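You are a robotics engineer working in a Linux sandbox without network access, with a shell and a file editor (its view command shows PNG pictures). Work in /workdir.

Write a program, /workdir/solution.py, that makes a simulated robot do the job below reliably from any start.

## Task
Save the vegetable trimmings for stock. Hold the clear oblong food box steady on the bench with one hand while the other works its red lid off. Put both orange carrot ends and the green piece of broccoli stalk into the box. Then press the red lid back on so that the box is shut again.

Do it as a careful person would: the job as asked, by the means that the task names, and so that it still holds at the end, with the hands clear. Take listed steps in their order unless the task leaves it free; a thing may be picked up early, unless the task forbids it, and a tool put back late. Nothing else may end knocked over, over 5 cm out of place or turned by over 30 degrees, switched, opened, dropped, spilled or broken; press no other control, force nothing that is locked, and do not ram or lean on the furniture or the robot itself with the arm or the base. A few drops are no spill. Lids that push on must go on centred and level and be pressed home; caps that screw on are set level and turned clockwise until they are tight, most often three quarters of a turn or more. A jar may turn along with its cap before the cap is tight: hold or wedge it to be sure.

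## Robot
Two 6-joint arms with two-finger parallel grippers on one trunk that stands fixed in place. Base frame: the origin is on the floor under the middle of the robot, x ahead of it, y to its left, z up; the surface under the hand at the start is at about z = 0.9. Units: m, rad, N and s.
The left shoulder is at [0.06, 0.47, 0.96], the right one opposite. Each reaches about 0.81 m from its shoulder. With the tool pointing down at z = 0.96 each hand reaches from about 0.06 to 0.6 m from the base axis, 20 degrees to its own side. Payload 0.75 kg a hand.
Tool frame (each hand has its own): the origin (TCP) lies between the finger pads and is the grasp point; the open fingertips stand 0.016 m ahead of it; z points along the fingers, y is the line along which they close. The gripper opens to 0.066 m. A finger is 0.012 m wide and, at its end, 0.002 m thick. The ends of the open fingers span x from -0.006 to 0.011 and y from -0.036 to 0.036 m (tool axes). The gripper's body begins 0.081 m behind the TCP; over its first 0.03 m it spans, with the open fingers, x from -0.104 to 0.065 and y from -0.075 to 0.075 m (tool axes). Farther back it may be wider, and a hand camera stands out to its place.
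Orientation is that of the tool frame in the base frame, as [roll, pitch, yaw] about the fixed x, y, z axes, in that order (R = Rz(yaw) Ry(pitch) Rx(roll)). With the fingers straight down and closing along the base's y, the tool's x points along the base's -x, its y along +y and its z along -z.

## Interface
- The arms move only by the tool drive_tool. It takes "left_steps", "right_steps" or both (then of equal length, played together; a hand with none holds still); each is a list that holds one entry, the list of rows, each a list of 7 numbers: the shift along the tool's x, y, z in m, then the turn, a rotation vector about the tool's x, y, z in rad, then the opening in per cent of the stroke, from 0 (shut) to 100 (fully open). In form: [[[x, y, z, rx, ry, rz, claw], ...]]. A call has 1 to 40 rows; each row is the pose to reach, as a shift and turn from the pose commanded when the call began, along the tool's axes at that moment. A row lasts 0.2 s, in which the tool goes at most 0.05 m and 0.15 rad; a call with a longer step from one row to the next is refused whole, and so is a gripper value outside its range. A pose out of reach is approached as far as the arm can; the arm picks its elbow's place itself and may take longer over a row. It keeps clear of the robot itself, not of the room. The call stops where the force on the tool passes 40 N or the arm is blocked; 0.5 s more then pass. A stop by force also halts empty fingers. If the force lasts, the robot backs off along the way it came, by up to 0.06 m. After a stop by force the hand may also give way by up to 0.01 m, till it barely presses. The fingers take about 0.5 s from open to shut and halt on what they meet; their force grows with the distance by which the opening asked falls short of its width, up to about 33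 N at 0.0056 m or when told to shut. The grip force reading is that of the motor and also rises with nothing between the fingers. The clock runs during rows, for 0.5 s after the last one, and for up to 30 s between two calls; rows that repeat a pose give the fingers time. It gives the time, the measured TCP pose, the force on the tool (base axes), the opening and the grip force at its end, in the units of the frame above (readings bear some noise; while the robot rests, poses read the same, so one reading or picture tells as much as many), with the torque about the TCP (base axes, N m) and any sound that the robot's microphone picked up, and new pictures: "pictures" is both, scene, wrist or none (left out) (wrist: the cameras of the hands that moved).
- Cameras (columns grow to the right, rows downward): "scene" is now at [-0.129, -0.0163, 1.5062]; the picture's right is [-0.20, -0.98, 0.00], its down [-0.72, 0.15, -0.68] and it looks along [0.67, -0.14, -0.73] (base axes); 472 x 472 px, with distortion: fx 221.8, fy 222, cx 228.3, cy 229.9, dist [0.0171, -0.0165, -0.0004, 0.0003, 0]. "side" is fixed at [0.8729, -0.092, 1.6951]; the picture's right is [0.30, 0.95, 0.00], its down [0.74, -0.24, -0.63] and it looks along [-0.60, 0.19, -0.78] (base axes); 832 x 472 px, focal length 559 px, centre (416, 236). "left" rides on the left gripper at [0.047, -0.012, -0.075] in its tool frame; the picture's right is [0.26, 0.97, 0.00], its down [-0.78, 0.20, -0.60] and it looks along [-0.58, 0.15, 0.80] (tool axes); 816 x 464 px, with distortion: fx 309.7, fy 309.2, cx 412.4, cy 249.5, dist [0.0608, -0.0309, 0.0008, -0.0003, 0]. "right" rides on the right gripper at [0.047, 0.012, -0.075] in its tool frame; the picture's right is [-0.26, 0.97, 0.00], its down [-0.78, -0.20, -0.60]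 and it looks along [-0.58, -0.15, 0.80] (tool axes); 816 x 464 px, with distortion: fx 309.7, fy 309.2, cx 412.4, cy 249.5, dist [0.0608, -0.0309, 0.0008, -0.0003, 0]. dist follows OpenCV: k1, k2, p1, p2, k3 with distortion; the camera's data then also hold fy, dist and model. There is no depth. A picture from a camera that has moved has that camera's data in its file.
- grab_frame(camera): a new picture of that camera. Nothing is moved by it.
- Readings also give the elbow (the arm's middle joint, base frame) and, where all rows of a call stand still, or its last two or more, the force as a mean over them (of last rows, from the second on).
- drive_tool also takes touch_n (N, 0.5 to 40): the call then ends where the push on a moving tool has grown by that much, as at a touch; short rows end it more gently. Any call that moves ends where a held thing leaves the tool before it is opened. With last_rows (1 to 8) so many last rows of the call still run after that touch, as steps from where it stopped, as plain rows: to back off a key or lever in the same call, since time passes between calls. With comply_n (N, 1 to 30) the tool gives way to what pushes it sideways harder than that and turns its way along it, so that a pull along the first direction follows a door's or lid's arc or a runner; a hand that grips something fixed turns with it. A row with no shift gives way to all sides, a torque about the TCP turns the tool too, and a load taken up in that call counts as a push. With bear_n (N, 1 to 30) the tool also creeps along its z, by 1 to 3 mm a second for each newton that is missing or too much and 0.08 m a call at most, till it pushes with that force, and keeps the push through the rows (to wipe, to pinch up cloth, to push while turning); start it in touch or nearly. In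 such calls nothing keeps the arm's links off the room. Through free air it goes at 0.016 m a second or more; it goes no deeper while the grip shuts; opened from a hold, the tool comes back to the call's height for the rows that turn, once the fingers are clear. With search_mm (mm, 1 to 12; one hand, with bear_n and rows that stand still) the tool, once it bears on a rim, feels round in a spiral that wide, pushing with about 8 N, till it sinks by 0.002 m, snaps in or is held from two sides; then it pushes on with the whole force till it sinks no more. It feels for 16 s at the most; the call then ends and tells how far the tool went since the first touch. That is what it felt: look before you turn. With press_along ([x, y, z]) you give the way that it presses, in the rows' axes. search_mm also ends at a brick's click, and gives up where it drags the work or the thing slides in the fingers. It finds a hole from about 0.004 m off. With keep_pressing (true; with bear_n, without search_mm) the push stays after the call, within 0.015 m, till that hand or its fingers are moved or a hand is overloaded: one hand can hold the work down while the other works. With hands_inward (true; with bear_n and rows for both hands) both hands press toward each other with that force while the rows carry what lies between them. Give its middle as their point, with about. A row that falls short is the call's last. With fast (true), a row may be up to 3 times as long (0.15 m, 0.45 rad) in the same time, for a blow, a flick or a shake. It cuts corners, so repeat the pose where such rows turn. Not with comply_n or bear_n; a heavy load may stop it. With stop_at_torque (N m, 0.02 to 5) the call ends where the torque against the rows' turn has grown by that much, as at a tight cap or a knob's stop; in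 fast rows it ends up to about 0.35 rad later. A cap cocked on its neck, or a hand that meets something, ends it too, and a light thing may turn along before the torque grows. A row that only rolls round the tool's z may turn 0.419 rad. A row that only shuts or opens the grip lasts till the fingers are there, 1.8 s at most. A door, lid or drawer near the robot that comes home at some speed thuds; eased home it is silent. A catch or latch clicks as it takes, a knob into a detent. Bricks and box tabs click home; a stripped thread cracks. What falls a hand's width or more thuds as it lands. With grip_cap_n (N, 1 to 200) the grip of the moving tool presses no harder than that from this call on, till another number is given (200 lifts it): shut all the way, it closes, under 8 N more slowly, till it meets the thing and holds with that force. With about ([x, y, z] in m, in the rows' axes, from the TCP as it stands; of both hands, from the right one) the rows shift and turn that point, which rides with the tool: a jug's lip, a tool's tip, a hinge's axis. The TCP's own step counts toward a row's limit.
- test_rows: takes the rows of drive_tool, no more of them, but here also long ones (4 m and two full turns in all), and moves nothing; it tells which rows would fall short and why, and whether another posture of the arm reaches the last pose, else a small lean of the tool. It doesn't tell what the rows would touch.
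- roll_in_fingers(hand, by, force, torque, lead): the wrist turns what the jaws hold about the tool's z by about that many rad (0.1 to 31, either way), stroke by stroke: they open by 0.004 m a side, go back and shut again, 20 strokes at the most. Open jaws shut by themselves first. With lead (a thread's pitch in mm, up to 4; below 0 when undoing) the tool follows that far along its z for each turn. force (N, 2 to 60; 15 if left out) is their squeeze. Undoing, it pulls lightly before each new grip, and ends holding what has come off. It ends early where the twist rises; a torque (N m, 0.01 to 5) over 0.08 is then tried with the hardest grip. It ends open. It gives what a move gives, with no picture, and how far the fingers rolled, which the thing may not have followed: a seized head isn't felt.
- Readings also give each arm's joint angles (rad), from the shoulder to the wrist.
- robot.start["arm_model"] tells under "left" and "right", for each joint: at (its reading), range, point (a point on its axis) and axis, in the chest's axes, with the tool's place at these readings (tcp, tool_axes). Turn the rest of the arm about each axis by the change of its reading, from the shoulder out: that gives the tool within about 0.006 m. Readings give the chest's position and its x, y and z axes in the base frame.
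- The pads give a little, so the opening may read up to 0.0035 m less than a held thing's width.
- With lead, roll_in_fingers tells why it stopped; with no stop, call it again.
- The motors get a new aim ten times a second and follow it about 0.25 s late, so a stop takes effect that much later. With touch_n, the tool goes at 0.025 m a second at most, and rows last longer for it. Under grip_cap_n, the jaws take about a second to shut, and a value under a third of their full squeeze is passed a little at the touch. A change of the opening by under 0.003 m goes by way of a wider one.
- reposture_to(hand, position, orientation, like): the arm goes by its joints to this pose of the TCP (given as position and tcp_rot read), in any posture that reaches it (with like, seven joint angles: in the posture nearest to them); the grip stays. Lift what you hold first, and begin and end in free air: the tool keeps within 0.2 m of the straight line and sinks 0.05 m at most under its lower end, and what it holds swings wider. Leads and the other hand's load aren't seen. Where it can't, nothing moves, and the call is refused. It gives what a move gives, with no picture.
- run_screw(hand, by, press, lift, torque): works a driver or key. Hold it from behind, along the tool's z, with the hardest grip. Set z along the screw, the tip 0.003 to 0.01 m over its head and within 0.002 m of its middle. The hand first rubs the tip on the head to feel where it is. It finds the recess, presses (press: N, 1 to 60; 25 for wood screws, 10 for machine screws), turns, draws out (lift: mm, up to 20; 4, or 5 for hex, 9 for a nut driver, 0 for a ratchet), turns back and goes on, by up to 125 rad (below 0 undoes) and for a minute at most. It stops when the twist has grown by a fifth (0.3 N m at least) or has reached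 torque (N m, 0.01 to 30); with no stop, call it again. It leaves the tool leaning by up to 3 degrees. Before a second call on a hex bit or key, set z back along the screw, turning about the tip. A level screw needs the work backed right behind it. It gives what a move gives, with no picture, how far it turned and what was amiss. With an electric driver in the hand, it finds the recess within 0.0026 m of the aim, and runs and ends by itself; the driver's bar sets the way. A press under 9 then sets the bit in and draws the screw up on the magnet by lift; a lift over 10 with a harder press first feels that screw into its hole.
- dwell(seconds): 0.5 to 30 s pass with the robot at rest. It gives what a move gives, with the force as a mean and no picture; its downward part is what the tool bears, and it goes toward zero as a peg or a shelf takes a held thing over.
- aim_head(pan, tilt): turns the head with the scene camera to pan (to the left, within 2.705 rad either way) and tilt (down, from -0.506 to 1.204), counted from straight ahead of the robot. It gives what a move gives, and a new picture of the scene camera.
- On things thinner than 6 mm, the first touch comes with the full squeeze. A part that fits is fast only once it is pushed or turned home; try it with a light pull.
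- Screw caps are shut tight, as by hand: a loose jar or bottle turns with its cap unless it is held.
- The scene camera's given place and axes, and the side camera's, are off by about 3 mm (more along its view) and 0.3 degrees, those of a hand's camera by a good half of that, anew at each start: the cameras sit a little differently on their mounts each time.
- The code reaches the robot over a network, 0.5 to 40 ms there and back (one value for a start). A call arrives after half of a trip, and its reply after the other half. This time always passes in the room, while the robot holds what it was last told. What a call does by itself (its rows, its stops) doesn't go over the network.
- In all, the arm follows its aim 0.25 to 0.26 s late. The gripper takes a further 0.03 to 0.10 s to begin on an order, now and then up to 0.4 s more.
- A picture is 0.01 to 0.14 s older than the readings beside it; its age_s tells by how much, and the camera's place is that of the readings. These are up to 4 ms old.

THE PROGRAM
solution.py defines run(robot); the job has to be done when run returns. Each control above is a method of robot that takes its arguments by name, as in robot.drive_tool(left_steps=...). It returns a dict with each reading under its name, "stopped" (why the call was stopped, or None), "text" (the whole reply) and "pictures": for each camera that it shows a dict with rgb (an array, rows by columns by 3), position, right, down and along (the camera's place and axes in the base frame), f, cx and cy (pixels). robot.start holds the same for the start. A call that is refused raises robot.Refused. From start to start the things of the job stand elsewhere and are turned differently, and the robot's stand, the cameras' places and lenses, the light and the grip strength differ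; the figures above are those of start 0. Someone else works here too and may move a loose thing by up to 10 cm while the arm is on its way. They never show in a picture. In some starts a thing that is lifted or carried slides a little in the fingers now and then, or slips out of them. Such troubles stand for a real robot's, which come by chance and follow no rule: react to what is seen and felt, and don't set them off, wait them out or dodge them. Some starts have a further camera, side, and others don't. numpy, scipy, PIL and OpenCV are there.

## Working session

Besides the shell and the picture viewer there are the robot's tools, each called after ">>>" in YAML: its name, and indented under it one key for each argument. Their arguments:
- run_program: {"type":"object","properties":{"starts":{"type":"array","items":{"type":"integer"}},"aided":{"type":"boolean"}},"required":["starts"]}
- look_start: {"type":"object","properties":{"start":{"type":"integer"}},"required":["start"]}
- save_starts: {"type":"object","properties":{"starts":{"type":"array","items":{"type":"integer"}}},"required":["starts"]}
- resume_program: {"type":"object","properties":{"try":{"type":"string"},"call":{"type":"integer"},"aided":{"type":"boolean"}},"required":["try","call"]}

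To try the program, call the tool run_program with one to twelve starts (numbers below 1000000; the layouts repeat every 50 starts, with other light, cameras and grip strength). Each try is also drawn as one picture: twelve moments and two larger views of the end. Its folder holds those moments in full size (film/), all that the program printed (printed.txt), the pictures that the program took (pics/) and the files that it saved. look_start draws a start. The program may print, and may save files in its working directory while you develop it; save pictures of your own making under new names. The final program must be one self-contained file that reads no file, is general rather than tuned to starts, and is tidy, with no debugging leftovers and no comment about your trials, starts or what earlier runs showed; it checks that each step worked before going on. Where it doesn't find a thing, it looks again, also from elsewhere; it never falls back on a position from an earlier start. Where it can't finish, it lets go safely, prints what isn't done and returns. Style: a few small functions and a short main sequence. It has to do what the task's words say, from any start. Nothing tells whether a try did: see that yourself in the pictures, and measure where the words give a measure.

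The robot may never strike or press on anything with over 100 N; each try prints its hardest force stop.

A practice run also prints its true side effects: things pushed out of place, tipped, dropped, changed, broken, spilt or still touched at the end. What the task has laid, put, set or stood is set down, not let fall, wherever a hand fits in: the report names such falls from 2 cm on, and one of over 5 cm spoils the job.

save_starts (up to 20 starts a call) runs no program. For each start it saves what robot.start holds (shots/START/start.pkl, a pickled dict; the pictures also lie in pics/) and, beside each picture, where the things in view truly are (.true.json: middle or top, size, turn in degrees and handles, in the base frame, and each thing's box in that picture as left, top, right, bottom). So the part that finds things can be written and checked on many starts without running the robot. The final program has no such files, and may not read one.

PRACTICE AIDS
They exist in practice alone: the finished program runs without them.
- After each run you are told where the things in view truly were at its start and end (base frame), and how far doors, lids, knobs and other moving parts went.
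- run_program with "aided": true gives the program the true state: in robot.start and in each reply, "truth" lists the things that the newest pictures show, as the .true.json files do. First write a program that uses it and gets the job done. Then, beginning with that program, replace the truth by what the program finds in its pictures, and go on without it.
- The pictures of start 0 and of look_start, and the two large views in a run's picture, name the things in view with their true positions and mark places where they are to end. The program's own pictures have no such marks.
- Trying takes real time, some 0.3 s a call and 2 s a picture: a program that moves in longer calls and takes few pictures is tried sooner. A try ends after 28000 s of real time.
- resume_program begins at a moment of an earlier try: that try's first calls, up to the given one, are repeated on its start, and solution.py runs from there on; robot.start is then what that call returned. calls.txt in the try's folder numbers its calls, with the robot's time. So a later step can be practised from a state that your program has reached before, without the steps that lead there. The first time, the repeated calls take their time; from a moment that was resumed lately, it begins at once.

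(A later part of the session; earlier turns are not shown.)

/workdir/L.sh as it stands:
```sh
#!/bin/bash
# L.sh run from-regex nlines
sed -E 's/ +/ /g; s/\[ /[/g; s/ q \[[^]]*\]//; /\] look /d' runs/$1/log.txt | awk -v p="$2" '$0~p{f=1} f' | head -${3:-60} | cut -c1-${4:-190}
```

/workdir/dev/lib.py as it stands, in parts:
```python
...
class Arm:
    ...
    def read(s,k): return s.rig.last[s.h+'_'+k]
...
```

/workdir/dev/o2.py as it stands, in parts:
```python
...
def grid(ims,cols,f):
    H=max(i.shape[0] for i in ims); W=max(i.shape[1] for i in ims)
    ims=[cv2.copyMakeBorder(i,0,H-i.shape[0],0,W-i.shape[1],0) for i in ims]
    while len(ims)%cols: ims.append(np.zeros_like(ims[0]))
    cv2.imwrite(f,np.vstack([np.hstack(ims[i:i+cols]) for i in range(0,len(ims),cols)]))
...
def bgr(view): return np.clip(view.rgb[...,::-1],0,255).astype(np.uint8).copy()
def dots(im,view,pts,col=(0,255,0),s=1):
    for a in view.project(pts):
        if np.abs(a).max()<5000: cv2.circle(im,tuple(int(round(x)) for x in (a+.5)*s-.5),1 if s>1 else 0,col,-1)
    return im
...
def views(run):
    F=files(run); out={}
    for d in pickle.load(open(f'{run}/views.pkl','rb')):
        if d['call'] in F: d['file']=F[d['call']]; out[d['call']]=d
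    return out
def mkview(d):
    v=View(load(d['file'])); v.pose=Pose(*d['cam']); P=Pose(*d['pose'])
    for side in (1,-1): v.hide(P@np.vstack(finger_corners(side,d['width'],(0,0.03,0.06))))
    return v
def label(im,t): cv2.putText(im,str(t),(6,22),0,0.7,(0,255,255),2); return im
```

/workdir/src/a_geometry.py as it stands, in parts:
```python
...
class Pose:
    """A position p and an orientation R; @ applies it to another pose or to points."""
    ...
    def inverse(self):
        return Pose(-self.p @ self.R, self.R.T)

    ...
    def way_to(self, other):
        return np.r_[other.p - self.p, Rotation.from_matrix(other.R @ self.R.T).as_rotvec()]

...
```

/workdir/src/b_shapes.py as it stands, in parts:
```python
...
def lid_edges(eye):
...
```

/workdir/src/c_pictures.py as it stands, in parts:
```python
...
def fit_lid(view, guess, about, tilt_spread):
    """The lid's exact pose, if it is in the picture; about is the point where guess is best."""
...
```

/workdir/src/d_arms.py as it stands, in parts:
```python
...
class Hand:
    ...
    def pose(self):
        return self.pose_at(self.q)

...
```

>>> run_program:
  starts: [2,4,7,12,14,21]
  aided: true

```text
start 2: the program ran to its end; ended at 374 s after 261 calls; force stops 0; side effects: none; picture: runs/024_start2/film.png
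truly, at the start (base frame, m): food box middle [0.31, -0.251, 0.93], turned -90.0 degrees; carrot end middle [0.444, -0.256, 0.908], turned 0.0 degrees; broccoli stalk middle [0.266, -0.058, 0.909], turned -110.0 degrees; carrot end middle [0.507, -0.222, 0.908], turned -153.0 degrees; lid middle [0.31, -0.251, 0.959], turned -90.0 degrees; coffee mug middle [0.53, -0.541, 0.947], turned 110.0 degrees; worn scouring pad middle [0.55, 0.4, 0.905]; saucepan lid middle [0.682, -0.562, 1.015], turned 115.0 degrees; saucepan middle [0.647, -0.487, 0.949], turned 115.0 degrees; sponge middle [0.535, 0.189, 0.916]
truly, at the end (base frame, m): food box middle [0.313, -0.255, 0.93], turned -91.0 degrees; carrot end middle [0.311, -0.219, 0.912], turned -20.0 degrees; broccoli stalk middle [0.31, -0.254, 0.913], turned 179.0 degrees; carrot end middle [0.31, -0.292, 0.912], turned -173.0 degrees; lid middle [0.328, -0.494, 0.918], turned -87.0 degrees; coffee mug middle [0.53, -0.541, 0.947], turned 110.0 degrees; worn scouring pad middle [0.55, 0.4, 0.905]; saucepan lid middle [0.682, -0.562, 1.015], turned 115.0 degrees; sponge middle [0.535, 0.189, 0.916]; saucepan middle [0.647, -0.487, 0.949], turned 115.0 degrees
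truly, parts that move: dial turns from 0 (shut) to 355 (open) degrees: 0 at the start, 0 to 0 on the way, 0 at the end; top drawer slides from 0 (shut) to 420 (open) mm: 0 at the start, 0 to 0 on the way, 0 at the end; middle drawer slides from 0 (shut) to 420 (open) mm: 0 at the start, 0 to 0 on the way, 0 at the end; left cupboard door turns from 0 (shut) to 95 (open) degrees: 0 at the start, 0 to 0 on the way, 0 at the end
shut_box: the lid is not where it should be
shut_box: the lid is not where it should be
shut_box: the lid is not where it should be
shut_box: the lid is not where it should be
shut_box: the lid is not where it should be
shut_box: the lid is not where it should be
Not done: press the lid on

start 4: the program ran to its end; ended at 451 s after 290 calls; force stops 0; side effects: none; picture: runs/024_start4/film.png
truly, at the start (base frame, m): food box middle [0.36, -0.124, 0.93], turned -90.0 degrees; carrot end middle [0.574, -0.11, 0.908], turned 153.0 degrees; broccoli stalk middle [0.499, 0.1, 0.909], turned -18.0 degrees; carrot end middle [0.421, 0.086, 0.908], turned -92.0 degrees; lid middle [0.36, -0.124, 0.959], turned -90.0 degrees; sponge middle [0.585, 0.316, 0.916]
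truly, at the end (base frame, m): food box middle [0.367, -0.104, 0.93], turned -89.0 degrees; carrot end middle [0.357, -0.067, 0.912], turned 114.0 degrees; broccoli stalk middle [0.356, -0.098, 0.921], turned -86.0 degrees; carrot end middle [0.367, -0.143, 0.912], turned 50.0 degrees; coffee mug middle [0.58, -0.414, 0.947], turned 110.0 degrees; worn scouring pad middle [0.6, 0.5, 0.905]; sponge middle [0.585, 0.316, 0.916]; lid middle [0.367, -0.104, 0.961], turned -89.0 degrees
truly, parts that move: dial turns from 0 (shut) to 355 (open) degrees: 0 at the start, 0 to 0 on the way, 0 at the end; top drawer slides from 0 (shut) to 420 (open) mm: 0 at the start, 0 to 0 on the way, 0 at the end; left cupboard door turns from 0 (shut) to 95 (open) degrees: 0 at the start, 0 to 0 on the way, 0 at the end; middle drawer slides from 0 (shut) to 420 (open) mm: 0 at the start, 0 to 0 on the way, 0 at the end
open_box: the left hand has no hold on the box
shut_box: the right hand was stopped: stopped in row 1 (right hand): the held thing left the tool; the commanded pose is now the measured one
shut_box: the right hand was stopped: stopped in row 6 (right hand): the held thing left the tool; the commanded pose is now the measured one
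The trimmings are in the box and the box is shut.

start 7: the program ran to its end; ended at 402 s after 277 calls; force stops 0; side effects: none; picture: runs/024_start7/film.png
truly, at the start (base frame, m): food box middle [0.36, -0.174, 0.93], turned -90.0 degrees; carrot end middle [0.39, -0.024, 0.908], turned -112.0 degrees; broccoli stalk middle [0.476, 0.1, 0.909], turned -82.0 degrees; carrot end middle [0.486, 0.025, 0.908], turned 159.0 degrees; lid middle [0.36, -0.174, 0.959], turned -90.0 degrees; sponge middle [0.585, 0.266, 0.916]
truly, at the end (base frame, m): food box middle [0.356, -0.179, 0.93], turned -90.0 degrees; carrot end middle [0.353, -0.142, 0.912], turned -48.0 degrees; broccoli stalk middle [0.359, -0.179, 0.913], turned 1.0 degrees; carrot end middle [0.35, -0.215, 0.912], turned 100.0 degrees; lid middle [0.374, -0.413, 0.918], turned -89.0 degrees; coffee mug middle [0.58, -0.464, 0.947], turned 110.0 degrees; worn scouring pad middle [0.6, 0.45, 0.905]; sponge middle [0.585, 0.266, 0.916]
truly, parts that move: dial turns from 0 (shut) to 355 (open) degrees: 0 at the start, 0 to 0 on the way, 0 at the end; top drawer slides from 0 (shut) to 420 (open) mm: 0 at the start, 0 to 0 on the way, 0 at the end; left cupboard door turns from 0 (shut) to 95 (open) degrees: 0 at the start, 0 to 0 on the way, 0 at the end; middle drawer slides from 0 (shut) to 420 (open) mm: 0 at the start, 0 to 0 on the way, 0 at the end
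shut_box: the lid is not where it should be
shut_box: the lid is not where it should be
shut_box: the lid is not where it should be
shut_box: the lid is not where it should be
shut_box: the lid is not where it should be
shut_box: the lid is not where it should be
Not done: press the lid on

start 12: the program ran to its end; ended at 235 s after 125 calls; force stops 16, the hardest at 40 N; side effects: none; picture: runs/024_start12/film.png
truly, at the start (base frame, m): food box middle [0.46, -0.143, 0.93], turned -90.0 degrees; carrot end middle [0.575, -0.183, 0.908], turned 50.0 degrees; broccoli stalk middle [0.414, 0.006, 0.909], turned 170.0 degrees; carrot end middle [0.497, 0.097, 0.908], turned -72.0 degrees; lid middle [0.46, -0.143, 0.959], turned -90.0 degrees
truly, at the end (base frame, m): food box middle [0.46, -0.143, 0.93], turned -90.0 degrees; carrot end middle [0.575, -0.183, 0.908], turned 50.0 degrees; broccoli stalk middle [0.413, 0.015, 0.909], turned 169.0 degrees; carrot end middle [0.497, 0.097, 0.908], turned -72.0 degrees; lid middle [0.46, -0.143, 0.959], turned -90.0 degrees
truly, parts that move: dial turns from 0 (shut) to 355 (open) degrees: 0 at the start, 0 to 0 on the way, 0 at the end; top drawer slides from 0 (shut) to 420 (open) mm: 0 at the start, 0 to 0 on the way, 0 at the end; left cupboard door turns from 0 (shut) to 95 (open) degrees: 0 at the start, 0 to 0 on the way, 0 at the end
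 after the stop); the commanded pose is now the measured one
let_go: the right hand was stopped: stopped in row 3 (right hand): the force on the tool passed its limit at 40 N (the readings are from after the stop); the commanded pose is now the measured one
open_box: the right hand was stopped: stopped in row 2 (right hand): the force on the tool passed its limit at 40 N (the readings are from after the stop); the commanded pose is now the measured one
let_go: the right hand was stopped: stopped in row 2 (right hand): the force on the tool passed its limit at 40 N (the readings are from after the stop); the commanded pose is now the measured one
open_box: the right hand was stopped: stopped in row 3 (right hand): the force on the tool passed its limit at 40 N (the readings are from after the stop); the commanded pose is now the measured one
let_go: the right hand was stopped: stopped in row 3 (right hand): the force on the tool passed its limit at 40 N (the readings are from after the stop); the commanded pose is now the measured one
let_go: the right hand was stopped: stopped in row 3 (right hand): the force on the tool passed its limit at 40 N (the readings are from after the stop); the commanded pose is now the measured one
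let_go: the right hand was stopped: stopped in row 3 (right hand): the force on the tool passed its limit at 40 N (the readings are from after the stop); the commanded pose is now the measured one
open_box: the right hand was stopped: stopped in row 3 (right hand): the force on the tool passed its limit at 40 N (the readings are from after the stop); the commanded pose is now the measured one
let_go: the right hand was stopped: stopped in row 3 (right hand): the force on the tool passed its limit at 40 N (the readings are from after the stop); the commanded pose is now the measured one
let_go: the right hand was stopped: stopped in row 3 (right hand): the force on the tool passed its limit at 40 N (the readings are from after the stop); the commanded pose is now the measured one
let_go: the right hand was stopped: stopped in row 3 (right hand): the force on the tool passed its limit at 40 N (the readings are from after the stop); the commanded pose is now the measured one
open_box: the right hand was stopped: stopped in row 4 (right hand): the force on the tool passed its limit at 40 N (the readings are from after the stop); the commanded pose is now the measured one
Not done: take the lid off, put the trimmings in, press the lid on

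start 14: the program ran to its end; ended at 358 s after 252 calls; force stops 0; side effects: none; picture: runs/024_start14/film.png
truly, at the start (base frame, m): food box middle [0.31, -0.084, 0.93], turned -90.0 degrees; carrot end middle [0.463, -0.039, 0.908], turned -162.0 degrees; broccoli stalk middle [0.292, 0.15, 0.909], turned 117.0 degrees; carrot end middle [0.352, 0.171, 0.908], turned -67.0 degrees; lid middle [0.31, -0.084, 0.959], turned -90.0 degrees; sponge middle [0.535, 0.356, 0.916]; dirty plate middle [0.625, 0.136, 0.912], turned -90.0 degrees; coffee mug middle [0.53, -0.374, 0.947], turned 110.0 degrees
truly, at the end (base frame, m): food box middle [0.307, -0.082, 0.93], turned -90.0 degrees; carrot end middle [0.306, -0.046, 0.912], turned 151.0 degrees; broccoli stalk middle [0.309, -0.086, 0.913], turned -89.0 degrees; carrot end middle [0.315, -0.128, 0.912], turned 40.0 degrees; lid middle [0.328, -0.308, 0.918], turned -90.0 degrees; coffee mug middle [0.53, -0.374, 0.947], turned 110.0 degrees; sponge middle [0.535, 0.356, 0.916]; worn scouring pad middle [0.55, 0.55, 0.905]; saucepan lid middle [0.682, -0.394, 1.015], turned 115.0 degrees; sauce plate middle [0.615, -0.619, 0.914], turned -90.0 degrees; top drawer middle [0.393, 0.362, 0.741], slid to 0.0 (shut 0.0, open 0.42)
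truly, parts that move: top drawer slides from 0 (shut) to 420 (open) mm: 0 at the start, 0 to 0 on the way, 0 at the end; dial turns from 0 (shut) to 355 (open) degrees: 0 at the start, 0 to 0 on the way, 0 at the end; left cupboard door turns from 0 (shut) to 95 (open) degrees: 0 at the start, 0 to 0 on the way, 0 at the end
fill_box: the broccoli stalk is not where it was
shut_box: the lid is not where it should be
shut_box: the lid is not where it should be
shut_box: the lid is not where it should be
shut_box: the lid is not where it should be
shut_box: the lid is not where it should be
shut_box: the lid is not where it should be
Not done: press the lid on

start 21: the program ran to its end; ended at 482 s after 315 calls; force stops 0; side effects: none; picture: runs/024_start21/film.png
truly, at the start (base frame, m): food box middle [0.31, -0.129, 0.93], turned -90.0 degrees; carrot end middle [0.414, -0.161, 0.908], turned 22.0 degrees; broccoli stalk middle [0.419, 0.132, 0.909], turned 45.0 degrees; carrot end middle [0.354, 0.111, 0.908], turned 27.0 degrees; lid middle [0.31, -0.129, 0.959], turned -90.0 degrees; coffee mug middle [0.53, -0.419, 0.947], turned 110.0 degrees; sponge middle [0.535, 0.311, 0.916]; dirty plate middle [0.625, 0.091, 0.912], turned -90.0 degrees
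truly, at the end (base frame, m): food box middle [0.319, -0.11, 0.93], turned -90.0 degrees; carrot end middle [0.318, -0.076, 0.912], turned 23.0 degrees; broccoli stalk middle [0.324, -0.114, 0.913], turned 180.0 degrees; carrot end middle [0.31, -0.149, 0.912], turned -27.0 degrees; coffee mug middle [0.53, -0.419, 0.947], turned 110.0 degrees; worn scouring pad middle [0.55, 0.5, 0.905]; sponge middle [0.535, 0.311, 0.916]; lid middle [0.31, -0.11, 0.965], turned -90.0 degrees; saucepan lid middle [0.682, -0.439, 1.015], turned 115.0 degrees; saucepan middle [0.647, -0.364, 0.949], turned 115.0 degrees
truly, parts that move: dial turns from 0 (shut) to 355 (open) degrees: 0 at the start, 0 to 0 on the way, 0 at the end; top drawer slides from 0 (shut) to 420 (open) mm: 0 at the start, 0 to 0 on the way, 0 at the end; left cupboard door turns from 0 (shut) to 95 (open) degrees: 0 at the start, 0 to 0 on the way, 0 at the end; right cupboard door turns from 0 (shut) to 95 (open) degrees: 0 at the start, 0 to 0 on the way, 0 at the end
shut_box: the lid is not where it should be
shut_box: the right hand was stopped: stopped in row 8 (right hand): the held thing left the tool; the commanded pose is now the measured one
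shut_box: the right hand was stopped: stopped in row 5 (right hand): the held thing left the tool; the commanded pose is now the measured one
shut_box: the lid is not where it should be
shut_box: the lid is not where it should be
shut_box: the lid is not where it should be
Not done: press the lid on
```

```bash
cd /workdir; ./L.sh 024_start2 shut_box 34; echo ------; ./L.sh 024_start4 shut_box 110
```

```text
> shut_box 
 > take_loose_lid_off 
 = spot_lid [322. -478.7 929.6] y-86.2 t0.0 
 = fit_lid [324.1 -482.7 927.9] y-87.9 t1.7 
 > seat_lid 
 = fit_box [305.9 -247.7 900.9] y-90.2 t0.4 
 > pinch_lid right, [79. 0. -5.] y-90.0 t0.0, 0.03
 = fit_lid [322.6 -484.2 927.4] y-87.2 t1.1 
 [156] go right [326. -563. 962.] off [-0.3 1. -3.4] [0.4 1.1 -0.1] w 0.03
 = fit_lid [322.4 -484.3 927.9] y-87.5 t1.1 
 [158] go right [326. -563. 941.] off [-0.1 -1.3 0.3] [0.1 -0.2 -0.3] w 0.03
 = fit_lid 
 !! TROUBLE the lid is not where it should be
> let_go 
 [160] jaws right 0.039 {} -> 0.039 0.1
 [161] go right [323. -565. 989.] off [-1.7 -0.3 -1. ] [-0.3 -0.4 -0.3] w 0.039
 [164] jaws left 0.0749 {} -> 0.0659 0.0
> shut_box 
 > take_loose_lid_off 
 = spot_lid [320.9 -477.8 930.7] y-86.1 t0.0 
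 = fit_lid [323.9 -482.6 927.7] y-87.9 t1.6 
 > seat_lid 
 = fit_box [307. -248.2 899.2] y-90.6 t0.4 
 > pinch_lid right, [79. 0. -5.] y-90.0 t0.0, 0.03
 = fit_lid [323.1 -484.2 927.6] y-87.4 t0.4 
 [173] go right [327. -563. 962.] off [-0.5 0.9 -2.1] [0.2 0.8 -0.1] w 0.03
 = fit_lid [322.7 -484.3 928.4] y-87.6 t0.4 
 [175] go right [326. -563. 941.] off [-0.4 -0.4 -0.3] [0.1 0.1 0. ] w 0.03
 = fit_lid [322.8 -483.9 923.3] y-86.5 t6.4 
 [177] go right [327. -563. 926.] off [0.9 -0.8 0.8] [0.1 -0.3 -0. ] w 0.03
 [178] jaws right 0 {'force': 5, 'rows': 8} -> 0.0116 6.7
 [179] jaws right 0 {} -> 0.0108 33.0
 [181] TRUE foo [313 -255 930] y-91 t0 | car [311 -219 912] y-20 t0 | bro [310 -254 913] y179 t0 | car [310 -292 912] y-173 t0 | lid [328 -490 995] y-87 t1
 = fit_lid 
------
> shut_box 
 > take_loose_lid_off 
 = spot_lid [369.8 -358.9 934.7] y-88.3 t0.0 
 = fit_lid [374.7 -362. 925.7] y-89.3 t1.3 
 > seat_lid 
 = fit_box [350. -132.5 900.4] y-89.4 t0.2 
 > pinch_lid right, [79. 0. -5.] y-90.0 t0.0, 0.03
 = fit_lid [372.3 -364. 928.1] y-88.9 t0.8 
 [184] go right [374. -443. 963.] off [-0.2 1.9 -0. ] [-0. 0.3 -0.1] w 0.0301
 = fit_lid [371.9 -364.2 927.5] y-88.5 t0.8 
 [186] go right [374. -443. 940.] off [-0.1 0.9 -0.4] [0.2 0. 0.3] w 0.0301
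 = fit_lid [372. -364.4 927.8] y-88.3 t0.9 
 [188] go right [374. -443. 922.] off [-0.1 0.5 2. ] [0.1 -0.2 0.2] w 0.0301
 [189] jaws right 0 {'force': 5, 'rows': 8} -> 0.0218 4.6
 [190] jaws right 0 {} -> 0.011 23.6
 [192] TRUE foo [352 -134 930] y-89 t0 | car [344 -95 912] y113 t0 | bro [342 -123 921] y-87 t24 | car [353 -170 912] y52 t0 | lid [374 -367 998] y-88 t1
 = fit_lid [370.7 -366.8 1007.5] y-87.7 t1.4 
 = grip_on_lid [78.9 0. -2.8] y-90.7 t0.3 
 [195] TRUE foo [352 -134 930] y-89 t0 | car [344 -95 912] y113 t0 | bro [342 -123 921] y-87 t24 | car [353 -170 912] y52 t0 | lid [344 -141 1009] y-90 t12
 = fit_lid [340.5 -141.3 1017.9] y-89.3 t14.5 
 = grip_on_lid [78.8 -0.1 -2.3] y-91.0 t1.2 
 [197] go right [340. -221. 980.] off [1.4 1.5 1.6] [0.3 0.2 0.1] w 0.011
 [198] go right [340. -208. 980.] off [2.2 -0.5 0.5] [0.4 -0.1 0.1] w 0.0
 [199] ** stopped in row 1 (right hand): the held thing left the tool; the commanded pose is now the measured one []
 !! TROUBLE the right hand was stopped: stopped in row 1 (right hand): the held thing left the tool; the commanded pose is now the measured one
> let_go 
 [200] jaws right 0.009 {} -> 0.008 0.1
 [201] go right [334. -214. 1029.] off [-0.6 -0.1 0.3] [0.2 -0.2 -0. ] w 0.008
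 [203] jaws left 0.0749 {} -> 0.0659 0.1
> shut_box 
 > take_loose_lid_off 
 [204] TRUE foo [354 -121 930] y-90 t0 | car [346 -83 912] y113 t0 | bro [343 -111 921] y-87 t24 | car [354 -160 912] y50 t0 | lid [345 -121 965] y-90 t10
 = spot_lid [330.1 -115.8 992.4] y-89.9 t0.0 
 = fit_lid [343.5 -117.7 973.7] y-90.6 t9.1 
 = free_spot [367.1 -357.5 927. ] y-89.4 t0.0 
 > pinch_lid right, [79. 0. -5.] y-90.0 t0.0, 0.05
 = fit_lid [342.6 -119.1 974.3] y-89.7 t10.1 
 [211] go right [337. -198. 1008.] off [1.4 3. 2.4] [0.5 -0.4 -0.4] w 0.0298
 = fit_lid [342.3 -120.4 975.2] y-89.7 t10.7 
 [213] go right [340. -200. 987.] off [1. -1.2 -0.5] [0. 0.2 0.3] w 0.0298
 = fit_lid [342.3 -120.8 974.6] y-89.8 t10.9 
 [215] go right [344. -200. 969.] off [-0.8 0.4 2. ] [-0.1 -0.1 -0.1] w 0.0296
 [216] jaws right 0 {'force': 5, 'rows': 8} -> 0.0192 2.8
 [217] jaws right 0 {} -> 0.011 23.6
 > park_lid right, [367.1 -357.5 927. ] y-89.4 t0.0, [79. 0. -5.] y-90.0 t0.0
 [218] go right [344. -198. 977.] off [-1.1 -1. -2.2] [-0.3 0.3 -0.1] w 0.011
 [219] go right [343. -199. 988.] off [-0.8 -1.4 -2.1] [-0.1 -0. -0.3] w 0.011
 [220] go right [342. -200. 1006.] off [-0.5 -1. -3.2] [-0.2 0.1 -0.3] w 0.011
 [221] TRUE foo [356 -121 930] y-89 t0 | car [347 -82 912] y114 t0 | bro [345 -111 921] y-86 t23 | car [356 -159 912] y51 t0 | lid [345 -123 997] y-90 t10
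 = fit_lid [341.6 -122.6 1006.7] y-89.8 t12.1 
 = grip_on_lid [78.9 -1.1 -2.6] y-90.5 t1.3 
 [224] TRUE foo [356 -121 930] y-89 t0 | car [347 -82 912] y114 t0 | bro [345 -111 921] y-86 t23 | car [356 -159 912] y51 t0 | lid [371 -359 940] y-89 t2
 = fit_lid [368.3 -358.9 948.2] y-89.3 t0.9 
 = grip_on_lid [78.6 -1.3 -1.2] y-90.5 t1.9 
 [225] go right [367. -436. 925.] off [-0.6 0.7 0.1] [-0.2 -0.2 0.1] w 0.011
 [226] jaws right 0.02 {} -> 0.0198 0.0
 [227] go right [368. -435. 974.] off [-1.6 1.2 -0.7] [-0.1 0.1 -0.2] w 0.02
 > seat_lid 
 [230] TRUE foo [356 -121 930] y-89 t0 | car [347 -82 912] y114 t0 | bro [345 -111 921] y-86 t23 | car [356 -159 912] y51 t0 | lid [368 -359 918] y-90 t0
 = fit_box [353.6 -117.8 898.5] y-89.3 t0.2 
 > pinch_lid right, [79. 0. -5.] y-90.0 t0.0, 0.03
 = fit_lid [366. -358.9 927.3] y-89.6 t0.5 
 [234] go right [366. -438. 962.] off [0.1 0.3 0.3] [-0.1 0.2 -0. ] w 0.0301
 = fit_lid [365.6 -358.4 927.6] y-89.4 t0.7 
 [236] go right [366. -438. 940.] off [0.3 0.7 0.7] [0. -0. -0.1] w 0.0301
 = fit_lid [365.3 -358.2 928.7] y-89.5 t0.6 
 [238] go right [366. -437. 923.] off [0.8 -1.5 0.9] [-0.2 -0.4 0. ] w 0.0298
 [239] jaws right 0 {'force': 5, 'rows': 8} -> 0.02 3.2
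 [240] jaws right 0 {} -> 0.011 23.7
 [241] ** stopped in row 6 (right hand): the held thing left the tool; the commanded pose is now the measured one []
 !! TROUBLE the right hand was stopped: stopped in row 6 (right hand): the held thing left the tool; the commanded pose is now the measured one
> let_go 
 [242] jaws right 0.009 {} -> 0.008 0.1
 [244] jaws left 0.0749 {} -> 0.0659 0.1
> shut_box 
 > take_loose_lid_off 
 [245] TRUE foo [356 -121 930] y-89 t0 | car [347 -82 912] y114 t0 | bro [345 -111 921] y-86 t23 | car [356 -159 912] y51 t0 | lid [367 -358 918] y-89 t0
 = spot_lid [360.6 -351.1 936.1] y-88.5 t0.0 
 = fit_lid [366.6 -355.4 925.7] y-89.0 t1.3 
 > seat_lid 
 = fit_box [354.7 -117.5 898.7] y-89.2 t0.4 
 > pinch_lid right, [79. 0. -5.] y-90.0 t0.0, 0.03
 = fit_lid [364.2 -357.9 926.7] y-88.8 t1.1 
 [253] go right [366. -437. 960.] off [0.5 -1.5 0.5] [0. -0.3 -0. ] w 0.0306
 = fit_lid [364.2 -357.8 926.8] y-88.6 t1.2 
 [255] go right [366. -437. 939.] off [1.3 0.3 1. ] [-0.3 0.1 0.3] w 0.0306
 = fit_lid [364.4 -357.5 928.5] y-88.7 t0.7 
 [257] go right [366. -436. 923.] off [-0.3 0.5 1. ] [0.2 -0.3 -0.4] w 0.0304
 [258] jaws right 0 {'force': 5, 'rows': 8} -> 0.0218 6.3
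 [259] jaws right 0 {} -> 0.011 23.5
 [261] TRUE foo [356 -121 930] y-89 t0 | car [347 -82 912] y114 t0 | bro [345 -111 921] y-86 t23 | car [356 -159 912] y51 t0 | lid [367 -358 997] y-89 t0
 = fit_lid [364. -357.9 1006.2] y-89.2 t1.2 
 = grip_on_lid [78.8 -0.2 -2.7] y-90.4 t0.9 
 [264] TRUE foo [356 -121 930] y-89 t0 | car [347 -82 912] y114 t0 | bro [345 -111 921] y-86 t23 | car [356 -159 912] y51 t0 | lid [346 -125 1009] y-89 t12
 = fit_lid [342.7 -126.2 1018.9] y-88.8 t14.2 
 = grip_on_lid [78.8 -0.5 -2.3] y-90.8 t2.0 
 [266] go right [345. -206. 980.] off [2.2 0. 2.1] [0.2 0.2 -0.1] w 0.011
 [267] go right [345. -193. 980.] off [2.1 -0.2 -0.1] [-0. 0.3 -0.2] w 0.011
 [268] go right [345. -188. 979.] off [1.5 -1.5 0.1] [0.1 0.2 -0.6] w 0.011
 [269] go right [360. -188. 979.] off [1.1 -1.1 -0.2] [-0.3 0.2 -0.3] w 0.011
 [270] go right [365. -188. 969.] off [0.7 -0.3 1.2] [0. 0.1 0.1] w 0.011
 [271] go right [365. -188. 961.] off [1.5 1. 4.5] [0.3 -0.1 -0.1] w 0.011
 [272] TRUE foo [367 -109 930] y-89 t0 | car [358 -70 913] y114 t0 | bro [356 -99 921] y-86 t23 | car [367 -147 912] y51 t0 | lid [367 -108 961] y-90 t2
 = fit_lid [366.2 -108.3 970.7] y-89.5 t2.1 
 = is_home 
 [273] jaws right 0.02 {} -> 0.0202 0.4
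 [274] go right [368. -187. 1015.] off [1.3 -0.9 -0.8] [-0. 0.1 -0.2] w 0.02
 > press_lid 
 [276] TRUE foo [367 -104 930] y-89 t0 | car [357 -67 912] y114 t0 | bro [356 -98 921] y-86 t22 | car [367 -143 912] y50 t0 | lid [367 -105 961] y-89 t0
 = fit_lid [366. -100.9 970.6] y-89.1 t0.1 
```

```bash
cd /workdir && ./L.sh 024_start12 open_box 50 230
```

```text
> open_box 
 > clear_the_way 
 > take_stock 
 = fit_lid [461.9 -139. 967.5] y-89.6 t0.4 
 = take_stock in[] out[car [581.1 -179.3 900. ] y-86.0 t0.0, bro [417. 8.5 899.9] y-10.3 t0.0, car [500.6 100.8 900. ] y-86.3 t0.0] 
 > move_aside , in[] out[car [581.1 -179.3 900. ] y-86.0 t0.0, bro [417. 8.5 899.9] y-10.3 t0.0, car [500.6 100.8 900. ] y-86.3 t0.0], bro [417. 8.5 899.9] y-10.3 t0.0, 
 = free_spot [432. -291.5 899.9] y79.7 t0.0 
 > pick right, bro [417. 8.5 899.9] y-10.3 t0.0, [1.7 0. 4.3] y0.0 t18.0
 = see_trimming bro [415.3 8.2 897.4] y-8.8 t0.0 
 [28] go right [408. 9. 930.] off [1.6 0.8 3.6] [0.5 -0.2 0. ] w 0.0401
 = see_trimming bro [415. 8.4 899. ] y-9.6 t0.0 
 [30] go right [417. 8. 903.] off [-0.8 0.6 0.3] [0.1 -0.2 0.2] w 0.0401
 [31] jaws right 0 {'force': 12, 'rows': 7} -> 0.0202 10.9
 > set_down right, [432.3 -289.8 906.2] y79.7 t18.0
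 [33] ** stopped in row 2 (right hand): the force on the tool passed its limit at 40 N (the readings are from after the stop); the commanded pose is now the measured one []
 !! TROUBLE the right hand was stopped: stopped in row 2 (right hand): the force on the tool passed its limit at 40 N (the readings are from after the stop); the commanded pose is now the measured one
> let_go 
 [34] go right [416. 9. 904.] off [1.3 1.4 13.3] [1.8 -1. 0. ] w 0.0202
 [35] jaws right 0.0292 {} -> 0.0293 0.2
 [36] go right [401. 12. 962.] off [0.8 -0.8 1. ] [0.1 -0.5 0.1] w 0.0293
 [39] jaws left 0.075 {} -> 0.066 0.1
> open_box 
 > clear_the_way 
 > take_stock 
 [40] TRUE foo [460 -143 930] y-90 t0 | car [575 -183 908] y50 t0 | bro [415 8 909] y170 t0 | car [497 97 908] y-72 t0 | lid [460 -143 959] y-90 t0
 [41] go right [444. -139. 1015.] off [-8.5 8.4 0.7] [-0.8 -0.7 0.1] w 0.066
 = fit_lid [461.7 -139.3 967.6] y-89.7 t0.5 
 = take_stock in[] out[car [581.1 -179.3 900. ] y-86.0 t0.0, bro [417.6 11.1 899.9] y-12.1 t0.0, car [500.6 100.7 900. ] y-56.5 t0.0] 
 > move_aside , in[] out[car [581.1 -179.3 900. ] y-86.0 t0.0, bro [417.6 11.1 899.9] y-12.1 t0.0, car [500.6 100.7 900. ] y-56.5 t0.0], bro [417.6 11.1 899.9] y-12.1 t0.0, 
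 = free_spot [642.6 -243.9 899.9] y32.9 t0.0 
 > pick right, bro [417.6 11.1 899.9] y-12.1 t0.0, [1.7 0. 4.3] y0.0 t18.0
 = see_trimming bro [416.4 10.8 897.6] y-9.2 t0.0 
 [46] go right [409. 12. 930.] off [-0.5 0.1 -2.1] [-0.3 0.3 0. ] w 0.0401
 = see_trimming bro [417. 10.5 898.8] y-10.3 t0.0 
 [48] go right [419. 10. 903.] off [0.6 1.9 1.1] [0.3 0. 0.3] w 0.0401
 [49] jaws right 0 {'force': 12, 'rows': 7} -> 0.0204 10.2
 [50] ** stopped in row 3 (right hand): the force on the tool passed its limit at 40 N (the readings are from after the stop); the commanded pose is now the measured one []
 !! TROUBLE the right hand was stopped: stopped in row 3 (right hand): the force on the tool passed its limit at 40 N (the readings are from after the stop); the commanded pose is now the measured one
> let_go 
 [51] go right [420. 12. 904.] off [-1.2 -0.3 -1. ] [-0.1 0. 0.1] w 0.0202
 [52] jaws right 0.0292 {} -> 0.0286 0.0
 [53] go right [403. 14. 951.] off [0.3 -1.7 -12.7] [-1.2 0.7 -0.1] w 0.029
 [54] ** stopped in row 3 (right hand): the force on the tool passed its limit at 40 N (the readings are from after the stop); the commanded pose is now the measured one []
 !! TROUBLE the right hand was stopped: stopped in row 3 (right hand): the force on the tool passed its limit at 40 N (the readings are from after the stop); the commanded pose is now the measured one
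> let_go 
 [55] jaws right 0.038 {} -> 0.0382 0.0
 [56] go right [388. 15. 989.] off [0.9 -2. -18.4] [-1.6 0.6 -0.2] w 0.0382
 [57] ** stopped in row 3 (right hand): the force on the tool passed its limit at 40 N (the readings are from after the stop); the commanded pose is now the measured one []
 !! TROUBLE the right hand was stopped: stopped in row 3 (right hand): the force on the tool passed its limit at 40 N (the readings are from after the stop); the commanded pose is now the measured one
> let_go 
```

```bash
cd /workdir && cat > t27.py <<'E'
exec(open('/workdir/dev/o2.py').read())
# t27.py out cols scale run:calls  -- lid fits
ims=[]
for a in sys.argv[4:]:
  r,cs=a.split(':'); V=views(glob.glob('runs/'+r)[0])
  for c in map(int,cs.split(',')):
    d=V[c]; v=mkview(d); P=Pose(*d['pose']); lid=Pose(*d['lid']) if d['width']>0.015 or d['width']<0.004 else P@END_PINCH.inverse()
    fits=[]; fe=fit_edges
    def rec(*a,**k):
        f=fe(*a,**k); fits.append(f); return f
    fit_edges=rec; L=fit_lid(v,lid,P.p,0.06); fit_edges=fe
    f=max(fits,key=lambda f:f.hits); print(r,c,[(int(f.hits),round(float(f.share),2)) for f in fits],(lid.way_to(f.pose)[:3]*1000).round(1),np.degrees(lid.way_to(f.pose)[3:]).round(1))
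    s=float(sys.argv[3]); im=cv2.resize(bgr(v),None,fx=s,fy=s,interpolation=cv2.INTER_CUBIC)
    for Q,col in((lid,(255,0,0)),(f.pose,(0,255,0))): dots(im,v,Q@lid_edges(Q.inverse()@v.pose.p)[0],col,s+1e-6)
    ims.append(label(im,'%s %d'%(r,c)))
grid(ims,int(sys.argv[2]),sys.argv[1])
E
python3 t27.py v/a.png 2 1 024_start2:157,159,181 024_start4:192,195,272
```

```text
024_start2 157 [(32, 0.82), (32, 0.82), (32, 0.84), (32, 0.84), (29, 0.71), (32, 0.84), (38, 0.73)] [-0.5 -0.2 -4.7] [-4.5 -0.5  0.1]
024_start2 159 [(27, 0.82), (27, 0.82), (27, 0.82), (27, 0.82), (27, 0.82), (27, 0.82), (27, 0.82)] [-0.1  0.1  0.1] [-0.3 -0.2  0.1]
024_start2 181 [(22, 0.73), (22, 0.73), (22, 0.73), (22, 0.73), (22, 0.73), (22, 0.73), (17, 0.55)] [-2.   1.3  6.6] [ 4.1 -0.5 -0.7]
024_start4 192 [(35, 0.9), (44, 0.98), (35, 0.88), (35, 0.9), (44, 0.98), (35, 0.88), (44, 0.92), (35, 0.92)] [-1.1 -0.2 -2.7] [-0.2 -0.5  0.7]
024_start4 195 [(43, 0.9), (39, 0.81), (35, 0.88), (35, 0.88), (42, 0.89), (35, 0.88), (35, 0.88)] [-0.8  0.4 -2.3] [-0.5 -0.3  0.6]
024_start4 272 [(33, 0.87), (33, 0.87), (33, 0.87), (33, 0.87), (33, 0.87), (33, 0.87), (33, 0.87), (33, 0.87)] [-0.7  0.2  1.6] [ 1.5 -0.5  0.3]
```

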